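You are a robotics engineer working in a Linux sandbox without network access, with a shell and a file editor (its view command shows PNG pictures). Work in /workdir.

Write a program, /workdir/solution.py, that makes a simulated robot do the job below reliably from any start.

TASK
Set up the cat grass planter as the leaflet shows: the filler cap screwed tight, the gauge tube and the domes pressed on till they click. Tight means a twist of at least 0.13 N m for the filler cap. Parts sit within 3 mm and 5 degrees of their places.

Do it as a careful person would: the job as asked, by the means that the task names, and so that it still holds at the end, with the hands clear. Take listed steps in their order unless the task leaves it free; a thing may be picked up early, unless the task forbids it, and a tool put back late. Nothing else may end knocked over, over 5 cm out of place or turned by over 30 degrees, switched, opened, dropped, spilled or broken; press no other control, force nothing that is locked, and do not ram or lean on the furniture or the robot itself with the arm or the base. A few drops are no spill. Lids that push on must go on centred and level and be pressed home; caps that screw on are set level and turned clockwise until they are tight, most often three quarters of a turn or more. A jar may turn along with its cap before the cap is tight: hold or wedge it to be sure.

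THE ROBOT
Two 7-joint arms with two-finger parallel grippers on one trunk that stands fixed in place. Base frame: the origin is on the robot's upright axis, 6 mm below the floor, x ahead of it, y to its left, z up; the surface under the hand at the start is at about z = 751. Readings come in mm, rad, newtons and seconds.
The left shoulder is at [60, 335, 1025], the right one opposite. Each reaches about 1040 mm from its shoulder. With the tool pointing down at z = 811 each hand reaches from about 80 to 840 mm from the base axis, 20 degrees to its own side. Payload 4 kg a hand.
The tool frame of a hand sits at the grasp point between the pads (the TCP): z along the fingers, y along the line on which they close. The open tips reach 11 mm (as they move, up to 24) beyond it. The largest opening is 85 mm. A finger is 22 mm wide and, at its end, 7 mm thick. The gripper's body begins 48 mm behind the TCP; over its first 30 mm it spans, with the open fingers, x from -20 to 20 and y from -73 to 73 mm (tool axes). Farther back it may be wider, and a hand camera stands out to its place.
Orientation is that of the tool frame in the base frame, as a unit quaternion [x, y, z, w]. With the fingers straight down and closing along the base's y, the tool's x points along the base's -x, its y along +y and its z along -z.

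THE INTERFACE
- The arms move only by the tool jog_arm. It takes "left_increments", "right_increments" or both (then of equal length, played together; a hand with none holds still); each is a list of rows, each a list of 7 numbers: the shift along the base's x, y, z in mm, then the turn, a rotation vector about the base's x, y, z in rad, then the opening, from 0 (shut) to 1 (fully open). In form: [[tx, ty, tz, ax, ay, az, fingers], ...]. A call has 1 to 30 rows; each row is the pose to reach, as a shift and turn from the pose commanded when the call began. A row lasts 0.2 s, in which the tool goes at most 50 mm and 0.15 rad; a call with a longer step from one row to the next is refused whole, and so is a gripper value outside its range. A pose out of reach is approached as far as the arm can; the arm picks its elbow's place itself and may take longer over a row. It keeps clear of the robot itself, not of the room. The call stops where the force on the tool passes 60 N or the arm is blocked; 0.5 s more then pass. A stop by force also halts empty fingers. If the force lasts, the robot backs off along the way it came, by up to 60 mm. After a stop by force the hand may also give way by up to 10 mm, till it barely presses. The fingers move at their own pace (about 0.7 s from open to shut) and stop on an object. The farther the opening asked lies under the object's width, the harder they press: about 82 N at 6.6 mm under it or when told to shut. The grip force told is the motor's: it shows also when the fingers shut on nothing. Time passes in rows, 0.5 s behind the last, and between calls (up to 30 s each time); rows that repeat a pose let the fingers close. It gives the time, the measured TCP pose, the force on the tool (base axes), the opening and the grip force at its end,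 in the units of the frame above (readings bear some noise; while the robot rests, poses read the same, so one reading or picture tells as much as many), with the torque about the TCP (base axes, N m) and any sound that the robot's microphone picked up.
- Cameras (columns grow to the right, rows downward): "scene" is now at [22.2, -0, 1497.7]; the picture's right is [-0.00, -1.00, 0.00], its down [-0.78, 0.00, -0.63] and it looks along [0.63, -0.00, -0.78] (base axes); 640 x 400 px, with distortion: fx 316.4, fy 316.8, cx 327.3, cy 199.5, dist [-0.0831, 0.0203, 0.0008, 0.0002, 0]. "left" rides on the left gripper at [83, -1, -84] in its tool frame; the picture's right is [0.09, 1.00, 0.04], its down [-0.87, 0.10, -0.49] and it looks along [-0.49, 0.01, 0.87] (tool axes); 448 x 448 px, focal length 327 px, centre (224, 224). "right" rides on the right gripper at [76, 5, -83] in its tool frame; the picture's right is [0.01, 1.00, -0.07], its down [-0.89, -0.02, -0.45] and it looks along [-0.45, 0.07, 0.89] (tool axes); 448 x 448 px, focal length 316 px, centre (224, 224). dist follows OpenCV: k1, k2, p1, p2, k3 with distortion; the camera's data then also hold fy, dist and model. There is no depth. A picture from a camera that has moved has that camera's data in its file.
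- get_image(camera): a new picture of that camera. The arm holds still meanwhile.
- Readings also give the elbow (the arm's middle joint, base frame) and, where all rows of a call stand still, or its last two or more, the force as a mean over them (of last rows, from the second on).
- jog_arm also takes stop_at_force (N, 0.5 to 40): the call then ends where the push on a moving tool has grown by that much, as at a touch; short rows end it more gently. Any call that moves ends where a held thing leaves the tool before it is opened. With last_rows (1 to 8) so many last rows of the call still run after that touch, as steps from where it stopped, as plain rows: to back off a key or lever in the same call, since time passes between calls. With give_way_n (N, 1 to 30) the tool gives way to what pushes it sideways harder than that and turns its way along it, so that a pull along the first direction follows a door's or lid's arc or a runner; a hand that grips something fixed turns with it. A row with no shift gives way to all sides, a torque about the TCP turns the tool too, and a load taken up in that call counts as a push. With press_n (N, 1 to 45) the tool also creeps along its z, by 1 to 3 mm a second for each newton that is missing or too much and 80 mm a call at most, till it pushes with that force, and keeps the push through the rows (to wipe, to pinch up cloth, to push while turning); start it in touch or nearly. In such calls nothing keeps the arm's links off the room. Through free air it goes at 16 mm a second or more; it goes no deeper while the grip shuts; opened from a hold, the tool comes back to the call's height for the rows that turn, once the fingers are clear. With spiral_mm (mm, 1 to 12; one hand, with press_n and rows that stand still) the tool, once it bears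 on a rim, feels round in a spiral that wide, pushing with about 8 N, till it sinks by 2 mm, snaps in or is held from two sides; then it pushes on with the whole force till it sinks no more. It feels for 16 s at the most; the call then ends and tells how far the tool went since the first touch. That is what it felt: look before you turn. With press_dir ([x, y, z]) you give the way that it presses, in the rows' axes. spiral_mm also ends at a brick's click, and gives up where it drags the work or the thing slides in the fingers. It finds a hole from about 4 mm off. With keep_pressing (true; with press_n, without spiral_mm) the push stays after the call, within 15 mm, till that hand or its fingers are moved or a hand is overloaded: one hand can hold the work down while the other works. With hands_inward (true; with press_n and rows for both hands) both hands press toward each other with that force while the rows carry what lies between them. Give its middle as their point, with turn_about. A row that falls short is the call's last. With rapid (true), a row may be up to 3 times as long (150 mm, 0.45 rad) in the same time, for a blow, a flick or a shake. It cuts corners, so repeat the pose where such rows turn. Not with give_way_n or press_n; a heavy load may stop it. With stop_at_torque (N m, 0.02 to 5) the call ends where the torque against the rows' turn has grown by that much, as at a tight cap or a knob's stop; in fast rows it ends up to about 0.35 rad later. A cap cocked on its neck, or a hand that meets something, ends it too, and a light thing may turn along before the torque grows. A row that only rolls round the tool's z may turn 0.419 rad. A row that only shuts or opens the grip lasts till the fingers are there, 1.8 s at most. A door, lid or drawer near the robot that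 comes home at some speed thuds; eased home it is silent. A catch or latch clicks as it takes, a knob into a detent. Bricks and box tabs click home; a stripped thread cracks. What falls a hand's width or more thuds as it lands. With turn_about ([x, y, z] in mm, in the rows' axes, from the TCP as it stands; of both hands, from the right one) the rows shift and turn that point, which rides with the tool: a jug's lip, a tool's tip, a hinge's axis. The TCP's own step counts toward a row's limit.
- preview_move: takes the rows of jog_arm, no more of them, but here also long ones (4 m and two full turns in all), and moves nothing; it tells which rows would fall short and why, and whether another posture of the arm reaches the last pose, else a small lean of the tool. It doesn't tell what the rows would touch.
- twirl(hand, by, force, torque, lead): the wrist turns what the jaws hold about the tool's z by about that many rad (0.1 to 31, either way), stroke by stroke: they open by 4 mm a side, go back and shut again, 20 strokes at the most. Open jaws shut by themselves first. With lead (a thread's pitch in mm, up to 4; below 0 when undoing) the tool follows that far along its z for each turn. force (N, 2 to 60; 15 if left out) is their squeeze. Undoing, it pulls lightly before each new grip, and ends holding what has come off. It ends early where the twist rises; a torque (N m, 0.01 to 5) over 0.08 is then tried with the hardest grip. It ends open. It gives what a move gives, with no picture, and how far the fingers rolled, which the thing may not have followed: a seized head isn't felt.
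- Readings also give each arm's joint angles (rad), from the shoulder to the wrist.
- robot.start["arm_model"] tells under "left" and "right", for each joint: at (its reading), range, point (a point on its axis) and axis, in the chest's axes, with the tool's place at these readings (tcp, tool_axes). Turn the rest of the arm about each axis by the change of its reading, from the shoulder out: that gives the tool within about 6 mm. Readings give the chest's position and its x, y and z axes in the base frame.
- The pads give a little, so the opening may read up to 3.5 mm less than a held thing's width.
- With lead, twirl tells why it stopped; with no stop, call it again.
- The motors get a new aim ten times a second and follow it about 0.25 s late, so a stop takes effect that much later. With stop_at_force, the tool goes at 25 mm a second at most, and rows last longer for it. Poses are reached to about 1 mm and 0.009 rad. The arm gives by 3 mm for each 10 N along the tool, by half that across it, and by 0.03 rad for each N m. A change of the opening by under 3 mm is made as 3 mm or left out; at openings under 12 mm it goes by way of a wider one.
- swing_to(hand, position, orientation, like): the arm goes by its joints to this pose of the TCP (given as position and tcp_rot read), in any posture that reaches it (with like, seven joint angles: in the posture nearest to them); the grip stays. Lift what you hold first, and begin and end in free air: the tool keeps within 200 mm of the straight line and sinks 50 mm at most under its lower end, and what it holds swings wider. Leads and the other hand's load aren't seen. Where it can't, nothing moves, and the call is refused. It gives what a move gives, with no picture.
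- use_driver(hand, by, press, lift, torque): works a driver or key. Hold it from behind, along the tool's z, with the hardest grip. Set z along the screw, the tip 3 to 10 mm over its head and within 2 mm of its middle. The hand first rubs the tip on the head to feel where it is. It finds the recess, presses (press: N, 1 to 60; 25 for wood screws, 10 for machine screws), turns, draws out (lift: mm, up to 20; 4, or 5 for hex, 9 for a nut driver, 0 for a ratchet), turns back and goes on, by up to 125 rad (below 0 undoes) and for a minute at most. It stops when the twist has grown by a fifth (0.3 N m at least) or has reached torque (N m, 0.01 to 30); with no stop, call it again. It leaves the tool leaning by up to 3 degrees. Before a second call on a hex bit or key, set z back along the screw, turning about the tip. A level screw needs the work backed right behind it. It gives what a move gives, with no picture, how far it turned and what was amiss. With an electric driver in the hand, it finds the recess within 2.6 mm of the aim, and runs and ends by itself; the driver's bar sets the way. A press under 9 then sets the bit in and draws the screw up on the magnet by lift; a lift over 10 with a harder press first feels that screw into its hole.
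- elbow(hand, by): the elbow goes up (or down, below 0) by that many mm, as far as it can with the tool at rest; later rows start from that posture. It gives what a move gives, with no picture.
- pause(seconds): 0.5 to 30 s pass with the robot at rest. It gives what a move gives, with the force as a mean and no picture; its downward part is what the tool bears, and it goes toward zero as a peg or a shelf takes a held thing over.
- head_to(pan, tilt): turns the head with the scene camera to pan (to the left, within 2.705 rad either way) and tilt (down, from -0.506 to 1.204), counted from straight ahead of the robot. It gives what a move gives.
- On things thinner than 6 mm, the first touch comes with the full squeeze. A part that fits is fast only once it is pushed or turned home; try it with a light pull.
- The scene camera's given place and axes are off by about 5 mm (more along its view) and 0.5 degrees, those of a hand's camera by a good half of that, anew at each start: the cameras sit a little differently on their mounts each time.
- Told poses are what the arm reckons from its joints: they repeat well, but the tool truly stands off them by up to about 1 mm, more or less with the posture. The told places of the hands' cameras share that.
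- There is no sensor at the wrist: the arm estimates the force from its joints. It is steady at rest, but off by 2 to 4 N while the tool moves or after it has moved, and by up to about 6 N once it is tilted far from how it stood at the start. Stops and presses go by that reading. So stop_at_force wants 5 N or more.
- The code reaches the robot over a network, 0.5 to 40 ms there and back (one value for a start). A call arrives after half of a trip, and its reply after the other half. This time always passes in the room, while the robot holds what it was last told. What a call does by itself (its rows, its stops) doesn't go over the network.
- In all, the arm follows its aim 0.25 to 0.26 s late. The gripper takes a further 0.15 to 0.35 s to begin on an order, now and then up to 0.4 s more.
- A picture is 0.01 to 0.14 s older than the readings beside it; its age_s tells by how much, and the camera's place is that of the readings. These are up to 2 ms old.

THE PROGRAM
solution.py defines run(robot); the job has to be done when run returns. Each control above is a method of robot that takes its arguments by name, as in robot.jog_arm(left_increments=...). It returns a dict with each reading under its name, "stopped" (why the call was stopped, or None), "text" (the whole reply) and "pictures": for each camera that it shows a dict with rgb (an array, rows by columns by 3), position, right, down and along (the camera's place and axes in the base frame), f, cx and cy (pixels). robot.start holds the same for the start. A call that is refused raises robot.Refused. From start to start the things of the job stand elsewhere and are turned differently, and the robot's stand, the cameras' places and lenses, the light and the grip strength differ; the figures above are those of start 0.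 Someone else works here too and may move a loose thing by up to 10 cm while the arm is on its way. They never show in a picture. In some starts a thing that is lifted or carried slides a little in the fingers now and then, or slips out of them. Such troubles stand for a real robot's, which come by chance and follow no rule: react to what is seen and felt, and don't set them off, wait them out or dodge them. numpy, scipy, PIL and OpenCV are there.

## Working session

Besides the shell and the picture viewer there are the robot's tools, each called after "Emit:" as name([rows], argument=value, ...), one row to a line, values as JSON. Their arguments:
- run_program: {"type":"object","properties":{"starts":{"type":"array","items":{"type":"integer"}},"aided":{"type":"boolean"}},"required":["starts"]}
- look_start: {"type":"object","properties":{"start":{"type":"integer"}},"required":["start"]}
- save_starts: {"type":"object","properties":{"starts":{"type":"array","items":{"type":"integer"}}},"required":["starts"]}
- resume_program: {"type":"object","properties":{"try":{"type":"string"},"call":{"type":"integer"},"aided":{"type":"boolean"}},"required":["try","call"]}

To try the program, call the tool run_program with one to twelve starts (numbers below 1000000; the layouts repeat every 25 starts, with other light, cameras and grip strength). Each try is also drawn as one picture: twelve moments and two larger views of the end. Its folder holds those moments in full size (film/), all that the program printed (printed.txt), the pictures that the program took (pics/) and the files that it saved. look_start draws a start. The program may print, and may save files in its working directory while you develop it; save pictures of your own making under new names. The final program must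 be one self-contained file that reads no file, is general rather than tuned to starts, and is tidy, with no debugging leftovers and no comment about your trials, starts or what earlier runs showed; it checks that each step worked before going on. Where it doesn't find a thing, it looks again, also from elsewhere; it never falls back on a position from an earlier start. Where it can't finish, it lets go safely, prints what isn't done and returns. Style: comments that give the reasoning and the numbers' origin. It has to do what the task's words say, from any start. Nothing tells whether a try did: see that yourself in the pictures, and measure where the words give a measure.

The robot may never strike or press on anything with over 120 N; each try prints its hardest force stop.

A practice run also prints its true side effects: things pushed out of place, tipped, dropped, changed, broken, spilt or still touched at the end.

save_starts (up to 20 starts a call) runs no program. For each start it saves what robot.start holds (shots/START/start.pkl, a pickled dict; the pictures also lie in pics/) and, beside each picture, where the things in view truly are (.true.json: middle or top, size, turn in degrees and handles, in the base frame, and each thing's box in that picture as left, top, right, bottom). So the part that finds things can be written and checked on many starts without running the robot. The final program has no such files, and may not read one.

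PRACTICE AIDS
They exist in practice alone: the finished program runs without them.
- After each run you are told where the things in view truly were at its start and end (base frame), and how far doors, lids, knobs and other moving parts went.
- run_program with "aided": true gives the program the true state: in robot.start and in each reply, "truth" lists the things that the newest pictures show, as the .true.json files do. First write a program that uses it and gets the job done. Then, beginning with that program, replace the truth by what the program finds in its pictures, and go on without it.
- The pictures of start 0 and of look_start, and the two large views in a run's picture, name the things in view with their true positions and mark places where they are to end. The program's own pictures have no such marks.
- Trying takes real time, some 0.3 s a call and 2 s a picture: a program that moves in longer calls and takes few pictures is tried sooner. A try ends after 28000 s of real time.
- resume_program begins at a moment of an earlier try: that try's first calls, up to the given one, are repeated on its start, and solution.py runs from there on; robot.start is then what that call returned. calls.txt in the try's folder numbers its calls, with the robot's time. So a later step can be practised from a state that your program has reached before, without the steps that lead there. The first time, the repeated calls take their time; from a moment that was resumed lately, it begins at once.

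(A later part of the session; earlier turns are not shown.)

```bash
cd /workdir && cat src/g_*.py
```

```text
# ---------------------------------------------------------------- what lies where

# How many of each there are, and the likeness from which one is believed; clutter stays below it.
# Plain ones come first, so that a pot's inside or shadow isn't taken for a pellet or a dome.
KIT = {DECK: (1, 0.5), POT: (3, 0.62), CAP: (1, 0.6), FLOAT: (1, 0.6), PELLET: (3, 0.62), TUBE: (1, 0.45), DOME: (3, 0.42)}

# The leaflet's steps. x is the place along the trough, z the height of the part's underside over
# the board once it is set in, and entry how much higher it may first meet something on its way down.
Seat = namedtuple("Seat", "name shape x z entry")
POT_HUES = {"yellow pot": 52, "green pot": 120, "orange pot": 27}       # from the filler to the gauge
STEPS = ([Seat("float", FLOAT, GAUGE, 8.0, 22), Seat("deck", DECK, 0.0, 56.0, 27),
          Seat("filler cap", CAP, FILLER, 80.0, 6), Seat("gauge tube", TUBE, GAUGE, 75.5, 14)] +
         [Seat(name, POT, x, 33.6, 40) for name, x in zip(POT_HUES, HOLES)] +
         [Seat(f"pellet in the {name}", PELLET, x, 38.3, 55) for name, x in zip(POT_HUES, HOLES)] +
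         [Seat(f"dome on the {name}", DOME, x, 88.3, 17) for name, x in zip(POT_HUES, HOLES)])


class Thing:
    """A part of the kit."""

    def __init__(self, shape, pose, hue=0.0):
        self.shape, self.pose, self.hue = shape, pose, hue
        self.sure = True        # false while it has gone from its place, which is still kept clear of
        self.plain = True       # false if it may lie askew, and wants a close look before it is taken
        self.views = []         # the pictures of that close look
        self.hold = None        # its pose in the tool while a hand has it
        self.seat = None

    @property
    def middle(self):
        return middle(self.shape, self.pose)


class Bench:
    """The board, the trough, which begins in its middle, and the parts seen so far."""

    def __init__(self, board):
        self.board, self.trough, self.things = board, board, []
        self.mirages = []       # shapes and places that a closer look didn't bear out

    def loose(self, shape=None):
        return [t for t in self.things if shape in (None, t.shape) and not t.seat and not t.hold]

    def seated(self, shape, x):
        return next((t for t in self.things if t.seat and t.shape is shape and t.seat.x == x), None)

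    def missing(self, shape):
        return KIT[shape][0] - sum(t.sure for t in self.things if t.shape is shape)

    def suited(self, seat):
        """The loose parts that may go in the seat. Pots are told apart by the order of their hues."""
        if seat.shape is not POT:
            return self.loose(seat.shape)
        pots = sorted((t for t in self.things if t.shape is POT), key=lambda t: t.hue)
        return [pots[sorted(POT_HUES, key=POT_HUES.get).index(seat.name)]]

    def top(self):
        """The height of the tallest thing; a standing float counts even before it is seen."""
        return max([self.board.p[2] + FLOAT.height] + [t.pose(t.shape.edges[::5, :3])[:, 2].max() + 3 for t in self.things if not t.hold])

    def clearance(self, points, ignore=(), fixtures=True):
        """How near the points come to any part, and to the trough and the board's rings."""
        solids = [(t.shape.bulk, t.pose, t.shape.radius + t.shape.height) for t in self.things
                  if t not in ignore and not t.hold]
        solids += [(TROUGH.bulk, self.trough, 180), (RINGS, self.board, 380)] * fixtures
        nearest, points = 99.0, points[points[:, 2] < self.board.p[2] + 150]
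        for bulk, pose, size in solids:
            near = points[np.abs(points - pose.p).max(1) < size + 45]
            nearest = bulk(pose.local(near)).min(initial=nearest)
        return nearest

    # ---- the planter

    @property
    def base(self):
        """The pose of what shows best of the planter: the trough, or the deck once that is on."""
        deck = self.seated(DECK, 0)
        return deck.pose if deck else self.trough

    def over_planter(self, points):
        return (np.abs(self.trough.local(points)[..., :2]) < (147, 29)).all(-1)

    def seat_pose(self, seat):
        pot = self.seated(POT, seat.x)
        spot = pot.pose.p if pot else self.base([seat.x, 0, 0])
        return Pose([*spot[:2], self.board.p[2] + seat.z], self.base.R)

    def in_seat(self, thing, seat):
        """Whether a loose part is where it belongs, as it may be after slipping from the fingers."""
        target = self.seat_pose(seat)
        turned = thing.shape is DECK and thing.pose.R[:, 0] @ target.R[:, 0] < np.cos(rad(1.5))
        return np.linalg.norm(thing.middle - middle(thing.shape, target)) < 3 and thing.pose.lean < rad(5) and not turned

    def planter(self, only=None):
        """The planter, as far as it is built, as one shape in the base's frame; with the edges of
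        only one part if so asked. Long edges are thinned out, as they look alike all along."""
        shape = DECK if self.seated(DECK, 0) else TROUGH
        parts = [(t, self.base.inverse() * t.pose) for t in self.things if t.seat and t.shape not in (DECK, TUBE, DOME)]
        lengthwise = np.abs(shape.edges[:, 3]) == 1
        edges = [] if only else [shape.edges[lengthwise][::2], shape.edges[~lengthwise]]
        for thing, pose in parts:
            own = np.hstack([pose(thing.shape.edges[:, :3]), thing.shape.edges[:, 3:] @ pose.R.T])
            edges += [own[own[:, 2] > 25]] * (only in (None, thing))
        bulks = [lambda P, bulk=t.shape.bulk, pose=pose: bulk(pose.local(P)) for t, pose in parts]
        return Shape(union(shape.bulk, *bulks), edges, shade=shape.shade)

    def track(self, view, far=False):
        """Measures the planter's place afresh, near its last one or far round; tells whether it was
        found. The trough slides easily, and this also takes out the arm's error in this posture."""
        shape, base = self.planter(), self.base
        if far:
            guesses = sweep(view, [shape], base.p, grid(*[np.arange(-130, 131, 3)] * 2), 5,
                            heading(base.R[:, 0]) + rad(np.arange(-40, 41, 2)))
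        else:
            shifts = grid(np.arange(-18, 19, 1.5), np.arange(-12, 13, 1.5)) @ base.R.T
            guesses = base, base.moved(shifts[view.score(shape, base, shifts).argmax()])
        fits = [fit_level([view], [shape], guess, [1.5, 1.5, 0.4, rad(1)]) for guess in guesses]
        pose, found = max(fits, key=lambda f: f[1] - 0.005 * min(np.linalg.norm(f[0].p - base.p), 15))
        log("base", pose.p - base.p, f"{np.degrees(wrap(heading(pose.R[:, 0]) - heading(base.R[:, 0]))):.2f} q {found:.2f}")
        if found < 0.45:
            return False
        change = pose * base.inverse()
        change.p[2] = 0
        self.trough = change * self.trough
        for thing in self.things:
            if thing.seat:
                thing.pose = change * thing.pose
        return True

    def centre(self, view, thing):
        """Measures where a part sits within the play of its seat; tells whether it was seen there."""
        if thing.shape is DECK:
            pose, found = fit_level([view], [DECK], thing.pose, [1, 1, 0.01, rad(0.3)])
            shift = pose.p - thing.pose.p
        else:
            pose, found = fit_level([view], [self.planter(thing)], self.base, [0.8, 0.8, 0.01, 1e-5])
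            shift = pose.p - self.base.p
        log("centre", NAMES[thing.shape], shift, f"q {found:.2f}")
        if found > 0.3:
            thing.pose = thing.pose.moved(shift)
        return found > 0.3

    # ---- the loose parts

    def update(self, views):
        """Checks the known parts against the pictures, then seeks those that are missing."""
        for thing in self.loose():
            clear = [view for view in views if in_sight(view, thing.shape, thing.pose) and not self.screened(view, thing)]
            if clear and thing.sure:
                pose, quality = self.refine(clear, thing.shape, thing.pose)
                thing.sure = quality > 0.85 * KIT[thing.shape][1] and np.linalg.norm(pose.p - thing.pose.p) < 7
                if thing.sure:
                    thing.pose = self.refine(clear + thing.views, thing.shape, thing.pose)[0] if thing.views else pose
                if not thing.sure: log("gone", NAMES[thing.shape], thing.middle, pose.p - thing.pose.p, f"q {quality:.2f}")  # DEV
        z = self.board.p[2]
        grounds = [(z, lambda P: (beyond_board(self.board, P) < 4) & ~self.over_planter(P)),
                   (z - BOARD_THICK, lambda P: np.abs(beyond_board(self.board, P) - 200) < 200)]
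        for shape in KIT:
            self.seek(views, shape, grounds)

    def seek_on_planter(self, view, seat, try_seat):
        """Seeks a part that fell: in its seat, in the trough or across it, on the deck or the pots."""
        shape = seat.shape
        if try_seat and in_sight(view, shape, self.seat_pose(seat)):
            self.adopt([view], shape, [self.refine([view], shape, self.seat_pose(seat))], 0.8 * KIT[shape][1], anywhere=True)
        heights = [59] if shape is DECK else [8] if shape is FLOAT else [74, 93]
        self.seek([view], shape, [(self.board.p[2] + z, self.over_planter) for z in heights])

    def screened(self, view, thing):
        """Whether other things hide much of this one."""
        points = thing.pose(thing.shape.skin)
        others = [(t.shape, t.pose) for t in self.things if t is not thing and t.sure and
                  np.linalg.norm(t.middle - thing.middle) < 160 + t.shape.radius] + [(TROUGH, self.trough)]
        return np.any([hidden(shape.bulk, pose.local(points), pose.local(view.camera.p))
                       for shape, pose in others], axis=0).mean() > 0.3

    @staticmethod
    def refine(views, shape, pose):
        if shape is DECK:
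            return fit_level(views, [DECK], pose, [3, 3, 0.5, rad(2)])
        return fit_round(views, shape, pose)

    def vacant(self, shape, pose):
        """Whether nothing known is where this part would be."""
        point = middle(shape, pose)
        for t in self.things:
            at = t.pose.local(point)
            if t.shape is DECK:
                inside = (np.abs(at[:2]) < (145, 27)).all() and not t.seat
            else:
                inside = t.shape.solid(at) < min(shape.radius, 14) - 5
            if inside and t.sure and not t.hold:
                return False
        return not any(s is shape and np.linalg.norm(point - p) < 10 for s, p in self.mirages)

    def candidates(self, views, shape, rests, grounds):
        """Fitted poses of a round part with their likeness."""
        tried, found = [], []
        for view in views:
            for pose in [p for p in suggest(view, shape, rests, grounds)[:60] if self.vacant(shape, p)][:12]:
                if not any(np.linalg.norm(pose.p - p.p) < 8 and pose.axis @ p.axis > 0.9 for p in tried):
                    tried.append(pose)
                    found.append(settle(views, self.board, shape, pose))
        return found

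    @staticmethod
    def deck_candidates(views, z, under):
        found = []
        for view in views:
            spots = view.on_plane(grid(np.arange(60, 390, 4), np.arange(20, 330, 4))[:, :2], z + 18) - UP * 18
            spots = spots[under(spots)]
            if len(spots) and not any(quality > 0.65 for _, quality in found):
                centre = view.on_plane(np.array([224, 140]), z)
                found += [either_way([view], DECK, pose, [3, 3, 0.5, rad(2)])
                          for pose in sweep(view, [DECK], centre, spots - centre, 2) if view.shows(pose(DECK.skin)).mean() > 0.9]
        return found

    def seek(self, views, shape, grounds):
        """Adds what it can find of the missing parts of this shape, standing or else lying."""
        if not self.missing(shape):
            return
        if shape is DECK:
            found = self.deck_candidates(views, *grounds[0])
        else:
            found = self.candidates(views, shape, [shape.resting(UP)], grounds)
            self.adopt(views, shape, found, KIT[shape][1] + (1 if shape is TUBE else 0.15))
            if self.missing(shape):
                # A dome is so round that it passes for lying from any side.
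                lying = self.candidates(views, shape, [shape.lying(yaw) for yaw in rad(np.arange(0, 360, 20))], grounds)
                found += [(pose, quality - 0.15 * (shape is DOME)) for pose, quality in lying]
        self.adopt(views, shape, found, KIT[shape][1])

    def adopt(self, views, shape, found, enough, anywhere=False):
        for pose, quality in sorted(found, key=lambda f: -f[1]):
            if quality > enough and self.missing(shape) and (anywhere or self.vacant(shape, pose)):
                thing = Thing(shape, pose, self.hue(views, pose) if shape is POT else 0.0)
                gone = [t for t in self.loose(shape) if not t.sure]
                if gone:
                    self.things.remove(min(gone, key=lambda t: np.linalg.norm(t.middle - thing.middle) + 20 * abs(t.hue - thing.hue)))
                thing.plain = not gone and pose.lean < 0.07 and (shape is DECK or not near_edge(self.board, shape, pose))
                self.things.append(thing)
                log("found", NAMES[shape], thing.middle.round(), f"lean {np.degrees(pose.lean):.0f} q {quality:.2f} hue {thing.hue:.0f}")

    def examine(self, thing, views):
        """Finds from pictures from two sides how a part lies; it may lean on anything."""
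        shape = thing.shape
        views = [view for view in views if in_sight(view, shape, thing.pose)]
        if not views:
            pose, quality = thing.pose, 0.0
        elif shape is DECK:
            pose, quality = fit_level(views, [DECK], thing.pose, [3, 3, 4, rad(2)])
        else:
            guesses = [thing.pose] + [end_for_end(shape, thing.pose)] * bool(thing.pose.lean > 1)
            fits = [settle(views, self.board, shape, guess) for guess in guesses]
            # A free fit always does a little better, so it has to do clearly better to be believed.
            free = [fit_round(views, shape, guess.moved(0, tip, thing.middle), 6, rad(12))
                    for guess in guesses for tip in [0 * UP, *(0.3 * level(a) for a in rad([0, 90, 180, 270]))]]
            log("examine", np.round([q for _, q in fits + free], 2))
            pose, quality = max(fits + [(pose, quality - 0.07) for pose, quality in free], key=lambda f: f[1])
        log("examined", NAMES[shape], middle(shape, pose), f"lean {np.degrees(pose.lean):.0f} to {np.degrees(heading(pose.axis)):.0f} q {quality:.2f}")
        if quality > 0.8 * KIT[shape][1]:
            thing.pose, thing.views, thing.plain = pose, views, True
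        else:
            thing.sure = False
            self.mirages.append((shape, thing.middle))

    @staticmethod
    def hue(views, pose):
        collar = pose(circle(17, 54)[:, :3])
        return np.median([view.sample(view.hsv, np.round(view.project(collar))[None])[0, :, 0]
                          for view in views if in_sight(view, POT, pose)] or 0)
```

```bash
cd /workdir && cat src/h_*.py
```

```text
# ---------------------------------------------------------------- choosing a hand and a grasp

# height: where the pads bear on the part. lowest: how far down on it their corners may come and still
# clear its seat. width: what the gap reads on it. squeeze: how much less is asked; 3.6 mm gives
# 20 to 25 N, and less on the peat, which is soft.
Grip = namedtuple("Grip", "height lowest width squeeze")
GRIPS = {FLOAT: Grip(70, 60, 12.0, 3.6), DECK: Grip(14, 7.5, 54.0, 5.5), CAP: Grip(11, 3, 31.5, 3.6),
         TUBE: Grip(25, 8, 25.7, 3.6), POT: Grip(49, 42, 43.7, 3.6), PELLET: Grip(61, 55.5, 26.0, 3.6),
         DOME: Grip(20, 8, 43.8, 3.6)}
PAD_DEPTH = 6.0             # from the finger tips to the point that bears on the part
YAWS = rad(np.arange(-180, 180, 15))

Plan = namedtuple("Plan", "cost hand thing pick opening target place seat")


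@lru_cache(maxsize=None)
def hand_skin(gap):
    """Points all over the fingers, the gripper's body, its plug and its camera, in the tool frame."""
    points = [grid((-20, 0, 20), np.linspace(-60, 60, 9), (-50, -78)),
              grid((-57, -45, -33), (-20, 0, 20), (-90, -110, -130)),
              grid(np.linspace(40, 100, 6), (-14, 0, 14), (-87, -106, -125))]
    points += [circle(45, z)[::8, :3] for z in (-85, -115, -150, -190)]
    for corners, step in zip(finger_blocks(gap), (4, 9, 12, 12) * 2):
        outline = corners[::2]
        rim = np.vstack([outline] + [line(a, b, step)[:, :3] for a, b in zip(outline, np.roll(outline, 1, 0))])
        points += [rim * (across, 1, 1) for across in np.linspace(-1, 1, 5 if step < 5 else 3)]
    return np.vstack(points)


def corner_drop(tilt):
    """How far a tilted finger's lowest corner is below the point that bears."""
    return PAD_DEPTH * np.cos(tilt) + 10 * abs(np.sin(tilt))


def tool_at(point, yaw, tilt, gap):
    """The tool's pose when its pads bear at the point."""
    R = tool_axes(yaw, tilt)
    return Pose(point - (tip_reach(gap) - PAD_DEPTH) * R[:, 2], R)


def tool_for(hold, target, yaw):
    """The tool's pose, with this yaw, that brings a part to the target; hold is the part's pose in the tool."""
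    tilt = wrap(np.arctan2(hold.axis[0], -hold.axis[2]) - np.arctan2(target.axis @ level(yaw), target.axis[2]))
    R = tool_axes(yaw, tilt)
    return Pose(target.p - R @ hold.p, R)


def yaws_for(shape, hold, target):
    """The yaws with which a part can be put there: any at all for a round one that is to stand."""
    if shape is DECK:
        return [heading(target.R[:, 0]) - heading(tool_for(hold, target, 0).R @ hold.R[:, 0])]
    return YAWS if np.sin(target.lean) < 0.1 else heading(target.axis) + np.array([0, np.pi])


class Planner:
    """Weighs the ways to take a part and to put it somewhere by the room that they leave."""

    def __init__(self, bench):
        self.bench = bench
        self.failed = []        # hands and poses at which a move came to grief

    def above(self, tool, thing=None, hold=None, top=None):
        """The tool's pose raised so that the hand and its load pass 18 mm over everything."""
        points = hand_skin(30.0)[::3] if thing is None else np.vstack([hand_skin(30.0)[::3], hold(thing.shape.edges[::3, :3]), hold.p])
        return tool.moved(UP * max((top or self.bench.top()) + 18 - tool.p[2] - (points @ tool.R[2]).min(), 15))

    def strain(self, hand, *tools):
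        """A cost that grows as the arm nears its limits or twists its wrist."""
        ease = min(hand.ease(tool) for tool in tools)
        if ease < 0:
            return np.inf
        again = sum(hand is h and np.linalg.norm((t.p - tools[0].p)[:2]) < 30 and np.abs(t.R - tools[0].R).max() < 0.3
                    for h, t in self.failed)
        twist = abs(wrap(tool_angles(tools[0].R)[0] - heading(tools[0].p - hand.shoulder)))
        return 8 * max(0.35 - ease, 0) + 0.3 * twist + 4 * again

    def crowding(self, tool, gap, ignore, fixtures=True):
        """A cost that grows as the hand, coming straight down to the pose, nears other things."""
        board, skin = self.bench.board, tool(hand_skin(round(gap)))
        # The fingers may come close to the board, but not the body or the camera.
        body = skin[hand_skin(round(gap))[:, 2] < -45]
        if (skin[:, 2] < floor_at(board, skin)).any() or body[:, 2].min() < board.p[2] + 8:
            return np.inf
        clearance = self.bench.clearance(np.vstack([skin + UP * rise for rise in (0, 10, 25, 50)]), ignore, fixtures)
        # What stands beside and behind the board hasn't been looked at, so the hand keeps away from there.
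        x, y, z = board.local(body).T
        outside = max(np.abs(x[z < 170]).max(initial=0) - BOARD_HALF[0] - 70, 3 * (y.max() - BOARD_HALF[1]), 0)
        return np.inf if clearance < 0.5 else max(10 - clearance, 0) ** 2 / 15 + outside / 20

    def grasps(self, thing):
        """Lists of poses in which to take the thing, each with a cost; within a list it sits alike in the hand."""
        shape, pose, grip, board = thing.shape, thing.pose, GRIPS[thing.shape], self.bench.board

        def grasp(yaw, tilt, height=None, along=0.0):
            if height is None:
                height = max(grip.height, grip.lowest + corner_drop(tilt))
            point = pose([along, 0, height])
            floor = floor_at(board, point + (grip.width / 2 + 25) * unit(board.p - point))
            point[2] = max(point[2], floor + 1.5 + corner_drop(tilt))
            return tool_at(point, yaw, tilt, grip.width)

        if shape is DECK:
            return [(abs(along) / 30, [grasp(heading(pose.R[:, 0]) + side, tilt, along=along)])
                    for side in (0, np.pi) for tilt in rad([0, 15, 30, 45]) for along in (0, -31, 31)]
        if pose.lean < 0.07:
            return [(0, [grasp(yaw, tilt) for yaw in YAWS]) for tilt in rad([0, 10, 20, 30, 40])]
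        if np.sin(pose.lean) < 0.07:
            return [(0, [grasp(yaw, tilt, 0.4 * shape.height) for yaw in YAWS]) for tilt in rad([-45, -30, 30, 45, 55])]
        # The fingers close across a leaning or lying part, so that a swing of the wrist rights it.
        # The tube, which is alike all along, can be drawn out of a tight place by either end.
        heights = [(0, None)] if pose.lean < rad(50) else [(0, min(grip.height, 0.8 * shape.height))]
        heights += [(0.5, 18), (1, 11), (2, 34), (2, 3), (4, 40), (4, -3)] * (shape is TUBE)
        return [(cost, [grasp(heading(pose.axis) + side, tilt, height)])
                for cost, height in heights for side in (0, np.pi) for tilt in rad(np.arange(-45, 61, 7.5))]

    def picks(self, hands, thing):
        """For each hand and each way of holding the thing, the best pose and opening to take it with."""
        width, top = GRIPS[thing.shape].width, self.bench.top()
        for hand, (extra, family) in product(hands, self.grasps(thing)):
            strains = [self.strain(hand, tool, self.above(tool, thing, tool.inverse() * thing.pose, top)) for tool in family]
            best = (np.inf,)
            for i, (spare, tight) in product(np.argsort(strains), [(16, 0), (10, 1), (6, 3)]):
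                cost = extra + strains[i] + tight
                if cost < best[0]:
                    cost += self.crowding(family[i], width + spare, [thing])
                if cost < best[0]:
                    best = (cost, hand, family[i], width + spare)
            if best[0] < np.inf:
                yield best

    def placing(self, hand, thing, hold, start, targets, seat=None, limit=np.inf):
        """The cost, target and tool pose of the best way to put down a thing held so, if there is
        one that costs less than the limit. Each target is a pose and a cost."""
        best, grip, top = (limit, None, None), GRIPS[thing.shape], self.bench.top()
        ignore = [thing] + [t for t in self.bench.things if seat and t.seat and (t.shape is DECK or t.seat.x == seat.x)]
        for target, extra in sorted(targets, key=lambda t: t[1]):
            options = []
            for yaw in yaws_for(thing.shape, hold, target) if extra < best[0] else ():
                tool = tool_for(hold, target, yaw)
                tilt = tool_angles(tool.R)[1]
                pads = tool(UP * (tip_reach(grip.width) - PAD_DEPTH))[2] - target.p[2]
                # Over a seat the camera has to look down, and the finger tips have to stay clear.
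                apt = tilt > rad(-10) and pads - corner_drop(tilt) > grip.lowest - 2 if seat else tilt > rad(-48)
                if apt and tilt < rad(62):
                    strain = self.strain(hand, tool, self.above(tool, thing, hold, top))
                    options.append((strain + extra + 1.5 * abs(tilt - rad(15)), tool))
            for cost, tool in sorted(options, key=lambda option: option[0]):
                if cost < best[0]:
                    cost += self.crowding(tool, grip.width + 9, ignore, fixtures=not seat)
                if cost < best[0]:
                    way = hand.path(self.above(start, thing, hold, top), self.above(tool, thing, hold, top))
                    if min(hand.ease(pose) for pose in way) > -0.03:
                        best = (cost, target, tool)
        return best

    def free_spots(self, thing):
        """Places on the board with room all round, best in front of the trough; each with a cost."""
        spots = self.bench.board(grid(np.arange(-360, 361, 30), np.arange(-120, 121, 20)))
        room = np.array([self.bench.clearance(spot + grid([0], [0], [5, 20, 45]), [thing]) for spot in spots])
        cost = np.linalg.norm(spots - self.bench.board([0, -110, 0]), axis=1) / 200
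        cost += np.maximum(thing.shape.radius + 40 - room, 0) / 10
        return [(spots[i], cost[i]) for i in np.argsort(cost) if room[i] > thing.shape.radius + 12][:20]

    def halts(self, thing):
        """Targets, with their costs, on which to put a part down so as to take it anew: the deck
        turned round, others standing, or else lying with the top toward the robot, which is how
        they are easiest to stand up."""
        if thing.shape is DECK:
            return [(thing.pose.moved(0, UP * np.pi), 3)]
        spots = self.free_spots(thing)
        return ([(Pose(spot), cost + 3) for spot, cost in spots] +
                [(thing.shape.lying(np.pi + off).moved(spot), cost + 5 + 2 * abs(off)) for spot, cost in spots for off in YAWS[::2]])

    def choose(self, hands, things, seat=None):
        """The cheapest plan to bring one of the things to the seat, or else to a halt; or None."""
        plan = None
        for direct, thing in product((True, False) if seat else (False,), things):
            # The tube lies truly level, so it alone is held well enough to be set in as it is taken.
            ready = thing.pose.lean < 0.07 or thing.shape is TUBE
            if not ready if direct else plan and plan.cost < 4:
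                continue
            targets = [(self.bench.seat_pose(seat), 0)] if direct else self.halts(thing)
            for cost, hand, pick, opening in sorted(self.picks(hands, thing), key=lambda p: p[0]):
                more, target, place = self.placing(hand, thing, pick.inverse() * thing.pose, pick, targets,
                                                   seat if direct else None, plan.cost - cost if plan else np.inf)
                if place:
                    plan = Plan(cost + more, hand, thing, pick, opening, target, place, seat if direct else None)
        return plan

    def make_room(self, hands, thing):
        """A plan to move a near neighbour of the thing out of the way, or None."""
        others = sorted((t for t in self.bench.loose() if t is not thing and t.sure and t.shape is not DECK),
                        key=lambda t: np.linalg.norm(t.middle - thing.middle))
        plans = (self.choose(hands, [t]) for t in others if np.linalg.norm(t.middle - thing.middle) < 90)
        return next((plan for plan in plans if plan), None)
```

```bash
cd /workdir && cat src/i_*.py; cat devtail.py
```

```text
# ---------------------------------------------------------------- the job

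BOARD_Z = 755.0             # a first guess only: the table is at about 751, give or take 10


class Job:
    def __init__(self, robot):
        self.robot = robot
        readings = dict(robot.start)
        self.hands = [Hand(robot, name, readings) for name in ("left", "right")]
        self.bench = self.planner = None

    # ---- looking

    def look(self, hand):
        view = hand.picture()
        balance_on_board(view, self.bench.board)
        return view

    def view_of(self, hand, point, distance, swing=0.0):
        """Goes to look at a point in the board's frame; None if the hand can't."""
        for share in 1.0, 0.6, 0.0:
            tool = hand.viewpoint(self.bench.board(point), distance, swing * share)
            if tool:
                self.travel(hand, tool, opening=85.0)
                return self.look(hand)
        return None

    def find_trough(self):
        view = View(self.robot.get_image(camera="scene")["pictures"]["scene"])
        centre = np.array([680, 0, BOARD_Z])
        shifts = grid(np.arange(-300, 301, 8), np.arange(-520, 521, 8))
        white = view.sample(cv2.blur(view.rgb.min(-1), (15, 15)), view.project(centre + shifts + UP * 40)[None])[0]
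        guesses = sweep(view, [TROUGH, BOARD], centre, shifts[white > np.median(white)], 6)
        pose, quality = max((fit_level([view], [TROUGH, BOARD], guess, [10, 10, 6, rad(3)], (4, 3, 2)) for guess in guesses),
                            key=lambda f: f[1])
        log("trough", pose.p, quality)
        return pose

    def calibrate(self, hand, views):
        """Finds how the camera truly sits, from the pads and from the trough seen from several sides."""
        shifts = grid(*[np.arange(-7, 7.1, 0.7)] * 2, np.arange(-13.5, 14, 1.5))
        mount = Pose(shifts[sum(view.score(PADS, view.tool, -shifts @ view.told.R.T) for view in views).argmax()])
        for view in views:
            view.camera = view.told * mount
        shifts, trough = grid(*[np.arange(-26, 27, 2)] * 2, (-8, 0, 8)), self.bench.trough
        turns = [trough.moved(0, UP * yaw) for yaw in rad([-2, -1, 0, 1, 2])]
        score = np.array([sum(view.score(TROUGH, pose, shifts, 1.5) for view in views[-3:]) for pose in turns])
        a, i = np.unravel_index(score.argmax(), score.shape)
        trough = turns[a].moved(shifts[i])

        def model(x):
            sits, pose = mount.moved(x[:3], x[3:6]), trough.moved(x[6:9], UP * x[9])
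            return [(view, view.told * sits, *seen) for view in views for seen in ((PADS, view.tool), (TROUGH, pose))]
        x, found = fit(model, [2, 2, 2] + [rad(0.35)] * 3 + [4, 4, 6, rad(1)], (7, 5, 4, 2.5, 2))
        hand.mount, trough = mount.moved(x[:3], x[3:6]), trough.moved(x[6:9], UP * x[9])
        for view in views:
            view.camera = view.told * hand.mount
        log("calibrated", hand.name, hand.mount.p, np.degrees(x[3:6]), trough.p, np.round(found, 2))
        return trough

    def set_up(self):
        for hand in self.hands:
            hand.park()
        self.bench = Bench(self.find_trough())
        self.planner = Planner(self.bench)
        wide, found = [], []
        for hand in self.hands:
            s = -hand.side
            views = [self.view_of(hand, *spot) for spot in (
                ((s * 380, -60, 20), 380), ((s * 230, -60, 20), 380), ((s * 40, -55, 30), 380),
                ((s * 100, 0, 50), 240, rad(60)), ((s * 100, 0, 50), 240, rad(-60)))]
            found.append(self.calibrate(hand, [view for view in views if view]))
            self.bench.board = self.bench.trough = Pose(
                np.mean([pose.p for pose in found], 0), turn(UP * heading(sum(pose.R[:, 0] for pose in found))))
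            wide += [view for view in views[2::-1] if view]
        self.bench.update(wide)

    def search(self, seat):
        """Looks all over the board and round it, first where the part was last, until it shows."""
        last = [self.bench.board.local(t.middle) * (1, 1, 0) for t in self.bench.loose(seat.shape) if not t.sure]
        spots = [(spot, 300, 0) for spot in last] + [(spot, 340, rad(70)) for spot in last]
        rest = grid((-480, -300, -100, 100, 300, 480), (-80, 130))
        spots += [(spot, 380, 0) for spot in sorted(rest, key=lambda s: np.linalg.norm(s - last[0]) if last else s[1])]
        for spot in spots:
            hands = sorted(self.hands, key=lambda hand: np.linalg.norm(self.bench.board(spot[0]) - hand.shoulder))
            view = self.view_of(hands[0], *spot)
            if view:
                self.bench.update([view])
            if self.suited(seat):
                return
        raise Trouble("it is nowhere to be seen")

    def suited(self, seat):
        things = [t for t in self.bench.loose(seat.shape) if t.sure]
        if seat.shape is POT:
            things = [t for t in things if min(POT_HUES, key=lambda name: abs(POT_HUES[name] - t.hue)) == seat.name]
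        return things

    def seat_pose(self, seat):
        base = self.bench.base[1]
        return Pose([*base([seat.x, 0, 0])[:2], self.bench.board.p[2] + seat.z], base.R)

    def measure_base(self, view):
        """Measures the planter's place afresh, which also takes out the arm's own small error in
        this posture. Tells whether it was seen there."""
        shape, base = self.bench.base
        view = copy(view)
        view.covered = view.covered.copy()
        for thing in self.bench.things:
            if thing.held or (thing.seat and thing.shape is not DECK):
                view.cover(thing.pose(thing.shape.edges[:, :3]))
        for spread, reaches in ([1.5, 1.5, 0.4, rad(0.3)], (5, 3, 2)), ([6, 6, 0.4, rad(2)], (16, 10, 6, 3, 2)):
            pose, found = fit_level([view], [shape], base, spread, reaches)
            log("base", pose.p - base.p, f"{np.degrees(wrap(heading(pose.R[:, 0]) - heading(base.R[:, 0]))):.2f} q {found:.2f}")
            if found > 0.55:
                self.bench.base_is_at(pose)
                return True
        return False

    def measure_hold(self, view, thing, hold):
        """How the part sits in the fingers now. It can only shift and turn in the plane of the pads."""
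        pads = UP * (tip_reach(GRIPS[thing.shape].width) - PAD_DEPTH)
        shape, fits = HELD_DOME if thing.shape is DOME else thing.shape, []
        for spread, reaches in ([1.2, 0.6, rad(0.5)], (6, 4, 2.5)), ([5, 5, rad(8)], (14, 9, 6, 4, 2.5)):
            def model(x):
                return [(view, view.camera, shape, view.tool * hold.moved([x[0], 0, x[1]], [0, x[2], 0], pads))]
            x, (found,) = fit(model, spread, reaches)
            fits.append((hold.moved([x[0], 0, x[1]], [0, x[2], 0], pads), found))
            log("hold", x[:2], f"{np.degrees(x[2]):.1f} q {found:.2f}")
        return fits[1][0] if fits[1][1] > fits[0][1] + 0.15 else fits[0][0]

    # ---- handling

    def travel(self, hand, goal, thing=None, hold=None, opening=None):
        """Goes up clear of everything and across to the goal, which is itself clear."""
        for other in self.hands:
            if other is not hand:
                self.retire(other)
        self.rise(hand, thing, hold)
        hand.opening = hand.opening if opening is None else opening
        try:
            hand.move(goal, pace=30 if thing else 45)
        except Trouble:
            self.planner.failed.append((hand, goal))
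            raise

    def rise(self, hand, thing=None, hold=None):
        clear = self.planner.above(hand.pose.moved(-UP * 500), thing, hold)
        if hand.pose.p[2] < clear.p[2] - 5:
            hand.move(Pose(clear.p, tool_axes(*tool_angles(clear.R))), pace=20)

    def retire(self, hand):
        self.rise(hand)
        hand.park()

    def choose(self, seat, things, hands):
        """The thing to take and the plan for it, and whether that leads straight to the seat.
        If not, it leads to a free spot, where the thing then stands, or lies more handily."""
        direct = [(self.planner.best(hands, t, [(self.seat_pose(seat), 0)], seat), t) for t in things if t.pose.lean < 0.07]
        direct = [(plan, t) for plan, t in direct if plan]
        if direct:
            return *min(direct, key=lambda d: d[0].cost), True
        for thing in sorted(things, key=lambda t: t.pose.lean):
            if thing.shape is DECK:
                return self.planner.best(hands, thing, [(thing.pose.moved(0, UP * np.pi), 0)]), thing, False
            spots = self.planner.free_spots(thing, self.bench.trough([seat.x, -105, 0]))
            plan = self.planner.best(hands, thing, [(Pose(spot), cost) for spot, cost in spots])
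            if not plan and thing.pose.lean > 1:
                # A part is easiest to stand up when its top points toward the robot.
                plan = self.planner.best(hands, thing, [(thing.shape.lying(np.pi + off).moved(spot), cost + 2 * abs(off))
                                                        for spot, cost in spots[:6] for off in YAWS[::2]])
            if plan:
                return plan, thing, False
        return None, None, False

    def fetch(self, seat):
        """Takes a part for the seat, upright, after whatever turning over it needs."""
        for _ in range(10):
            if not self.suited(seat):
                self.search(seat)
            plan, thing, _ = self.choose(seat, self.suited(seat), self.hands)
            if not plan:
                raise Trouble("no hand can get at it")
            hand, was = plan.hand, thing.pose
            self.travel(hand, self.planner.above(plan.pick), opening=min(plan.opening + 20, 85))
            self.bench.update([self.look(hand)])
            log("looked", thing.sure, thing.pose.p - was.p)
            if not thing.sure or np.linalg.norm(thing.pose.p - was.p) > 6:
                continue
            plan, _, direct = self.choose(seat, [thing], [hand])
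            if not plan:
                continue
            log("plan", hand.name, f"{plan.cost:.1f}", direct, np.degrees(tool_angles(plan.pick.R)), plan.opening, np.degrees(tool_angles(plan.place.R)), "at", thing.middle, f"lean {np.degrees(thing.pose.lean):.0f}")
            hold = self.take(plan, thing)
            if direct:
                return plan, thing, hold
            self.set_down(plan, thing, hold)
        raise Trouble("it doesn't come to stand where a hand can take it")

    def take(self, plan, thing):
        hand, grip = plan.hand, GRIPS[thing.shape]
        hand.opening = plan.opening
        hand.move(self.planner.above(plan.pick), within=0.6)
        if abs(hand.gap - plan.opening) > 2:
            hand.grip(plan.opening)
        if hand.lower(hand.pose.p[2] - plan.pick.p[2]) and hand.pose.p[2] > plan.pick.p[2] + 2.5:
            self.planner.failed.append((hand, plan.pick))
            raise Trouble("the fingers met something on their way down")
        log("down", hand.pose.p - plan.pick.p)
        hand.grip(grip.width - grip.squeeze)
        log("grip", hand.gap, hand.read("gripper_force"))
        if hand.read("gripper_force") < 4:
            raise Trouble("the fingers closed on nothing")
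        # The pads centre the part between them and square it up.
        hold = hand.pose.inverse() * thing.pose
        hold = hold.moved(0, np.cross(hold.axis, unit(hold.axis * (1, 0, 1))), UP * 15)
        if thing.shape is DECK:
            hold = hold.moved(0, np.cross(hold.R[:, 0], unit(hold.R[:, 0] * (1, 0, 1))), UP * 15)
        thing.held = True
        return hold.moved(-hold.p * (0, 1, 0))

    def carry(self, hand, thing, hold, place):
        """Brings the part over its place and sees how it sits in the fingers. The deck stops
        short of it, as it would hide the trough."""
        aside = self.bench.trough.R @ [0, -70 * (thing.shape is DECK), 0]
        self.travel(hand, self.planner.above(place, thing, hold).moved(aside), thing, hold)
        view = self.look(hand)
        hold = self.measure_hold(view, thing, hold)
        thing.pose = view.tool * hold
        return view, hold

    def let_go(self, hand, thing, pose):
        hand.grip(hand.gap + 9)
        thing.held, thing.pose = False, pose
        self.rise(hand)

    def set_down(self, plan, thing, hold):
        _, hold = self.carry(plan.hand, thing, hold, plan.place)
        tool = tool_for(hold, plan.target, tool_angles(plan.place.R)[0])
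        plan.hand.move(tool.moved(UP * 25), pace=15)
        plan.hand.lower(25 + 12, force=6)
        log("set down", plan.hand.pose.p - tool.p)
        self.let_go(plan.hand, thing, plan.target)

    def insert(self, plan, thing, hold, seat):
        hand, yaw = plan.hand, tool_angles(plan.place.R)[0]
        hand.heard = ""
        for attempt in range(3):
            view, hold = self.carry(hand, thing, hold, plan.place)
            self.measure_base(view)
            target = self.seat_pose(seat)
            tool = tool_for(hold, target, min(yaws_for(thing.shape, hold, target), key=lambda y: abs(wrap(y - yaw))))
            hand.move(tool.moved(UP * (seat.entry + 8)), pace=15, within=0.5)
            hand.lower(seat.entry + 8 + 14)
            log("inserted", hand.pose.p - tool.p, hand.read("contact_force"))
            proud = hand.pose.p[2] - tool.p[2]
            if proud < 2.7:
                break
            if thing.shape is TUBE and 10 < proud < 16:
                # It has met the float, which only its closed end can do.
                hold = hold * Pose(UP * TUBE.height, turn([np.pi, 0, 0]))
                spots = [(TUBE.resting(-UP).moved(spot), cost) for spot, cost in self.planner.free_spots(thing, target([0, -105, 0]))]
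                _, target, place = self.planner.placing(hand, thing, hold, tool, spots, None)
                self.set_down(plan._replace(target=target, place=place), thing, hold)
                raise Trouble("it was upside down")
        else:
            hand.jog([hand.pose] * 3, press_n=12, press_dir=[0, 0, -1], spiral_mm=4)
            log("spiral", hand.pose.p - tool.p)
        thing.seat = seat
        self.let_go(hand, thing, target)
        view = self.look(hand)
        if thing.shape is DECK:
            pose, quality = fit_level([view], [DECK], target, [2, 2, 0.5, rad(0.5)])
        else:
            pose, quality = fit_round([view], thing.shape, target)
        log("checked", pose.p - target.p, f"q {quality:.2f}")
        self.measure_base(view)

    # ---- fastening

    def screw(self, thing):
        grip = GRIPS[CAP]

        def tool(yaw, tilt, turned):
            sunk = min(3 * turned / (2 * np.pi), 6)
            return tool_at(thing.pose(UP * (max(grip.height, grip.lowest + corner_drop(tilt)) - sunk)), yaw, tilt, grip.width)
        options = []
        for hand in self.hands:
            for tilt in rad([0, 10, 20, 30, 40]):
                for half in rad([75, 60, 45, 30]):
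                    yaws = heading(thing.pose.p - hand.shoulder) + np.linspace(half, -half, 5)
                    cost = self.planner.strain(hand, *[pose for yaw in yaws for pose in (tool(yaw, tilt, 0), self.planner.above(tool(yaw, tilt, 0)))])
                    options.append((cost + 2 * tilt - 1.5 * half, hand, tilt, yaws[0], 2 * half))
        _, hand, tilt, first, stroke = min(options, key=lambda option: option[0])
        log("screw", hand.name, np.degrees([tilt, first, stroke]))
        self.travel(hand, self.planner.above(tool(first, tilt, 0)), opening=grip.width + 12)
        turned = 0.0
        for _ in range(int(8 * np.pi / stroke)):
            hand.move(tool(first, tilt, turned), pace=10, within=0.7)
            hand.grip(grip.width - 4.5)
            hand.push(12, 6)
            here, axis = hand.pose, thing.pose.p
            by = min(stroke, max(4 * np.pi + 0.12 - turned, 0.15))
            angles = np.linspace(0, by, min(int(by / 0.05) + 2, 28))[1:]
            stopped = hand.jog([here.moved(-UP * 3 * a / (2 * np.pi), -UP * a, axis) for a in [*angles, by, by, by]], stop_at_torque=0.5)
            twist = [hand.read("torque")[2]]
            if turned + wrap(first - tool_angles(hand.pose.R)[0]) > 4 * np.pi - 0.5:
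                hand.push(12, 6)
                for _ in range(3):
                    hand.jog([hand.pose.moved(0, -UP * 0.015, axis)] * 4)
                    twist.append(hand.read("torque")[2])
            turned += wrap(first - tool_angles(hand.pose.R)[0])
            log("stroke", f"{np.degrees(turned):.0f}", np.array(twist), hand.read("contact_force"), hand.gap, hand.read("gripper_force"), hand.pose.p - here.p)
            hand.push(1, 6)
            hand.grip(grip.width + 12)
            if len(twist) > 1 and min(twist[-2:]) > 0.35 or turned > 4 * np.pi + 1:
                break
        thing.pose = thing.pose.moved(-UP * 6)
        self.rise(hand)

    def press(self, thing):
        top = thing.pose(UP * thing.shape.height)
        options = []
        for hand in self.hands:
            for tilt in rad([0, 10, 20, 30, 40]):
                R = tool_axes(heading(top - hand.shoulder), tilt)
                tool = Pose(top - R @ [-7.5 * (tilt > 0), 0, tip_reach(0)], R)
                parked = np.linalg.norm(hand.pose.p - top) > 200
                options.append((self.planner.strain(hand, tool, self.planner.above(tool)) + 3 * tilt + parked, hand, tool))
        _, hand, tool = min(options, key=lambda option: option[0])
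        self.travel(hand, self.planner.above(tool), opening=0.0)
        hand.move(tool.moved(UP * 8), pace=10, within=0.6)
        hand.lower(8 + 14)
        touch = hand.pose.p
        way = hand.push(43, 15)
        log("pressed", hand.name, f"{np.degrees(tool_angles(tool.R)[1]):.0f}", touch - tool.p, hand.pose.p - tool.p, hand.read("contact_force"), hand.heard)
        hand.jog([hand.pose.moved(-way * d) for d in np.linspace(8, 48, 6)])
        self.rise(hand)

    def recover(self):
        for hand in self.hands:
            hand.grip(min(hand.gap + 9, 85))
            self.rise(hand)
        for thing in self.bench.things:
            if thing.held:
                thing.held = thing.sure = False

    def install(self, seat):
        for _ in range(4):
            try:
                plan, thing, hold = self.fetch(seat)
                self.insert(plan, thing, hold, seat)
                if seat.shape is CAP:
                    self.screw(thing)
                elif seat.shape in (TUBE, DOME):
                    self.press(thing)
                return True
            except Trouble as trouble:
                print(f"{seat.name}: {trouble}")
                self.recover()
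        return False


def run(robot):
    job = Job(robot)
    job.set_up()
    for seat in STEPS:
        log("==", seat.name, getattr(robot, "n", 0))
        if not job.install(seat):
            print("not done:", seat.name)
    for hand in job.hands:
        job.retire(hand)


import pickle, traceback, time
np.set_printoptions(suppress=True, precision=2, linewidth=200)
class Recorder:
    def __init__(s, robot):
        s.robot, s.start, s.Refused = robot, robot.start, robot.Refused
        s.f = open('rec.pkl', 'wb'); pickle.dump(('start', {}, dict(robot.start)), s.f); s.n = 0
    def __getattr__(s, name):
        def call(**k):
            try:
                r = getattr(s.robot, name)(**k)
            except s.Refused as e:
                pickle.dump((name, k, str(e)), s.f); s.f.flush(); raise
            pickle.dump((name, k, dict(r)), s.f); s.f.flush(); s.n += 1
            return r
        return call
_run = run
def run(robot):
    global log
    rec = Recorder(robot); f = open('log.txt', 'w')
    def log(*a): print(f'[{rec.n}]', *a, file=f, flush=True)
    _run(rec)
```

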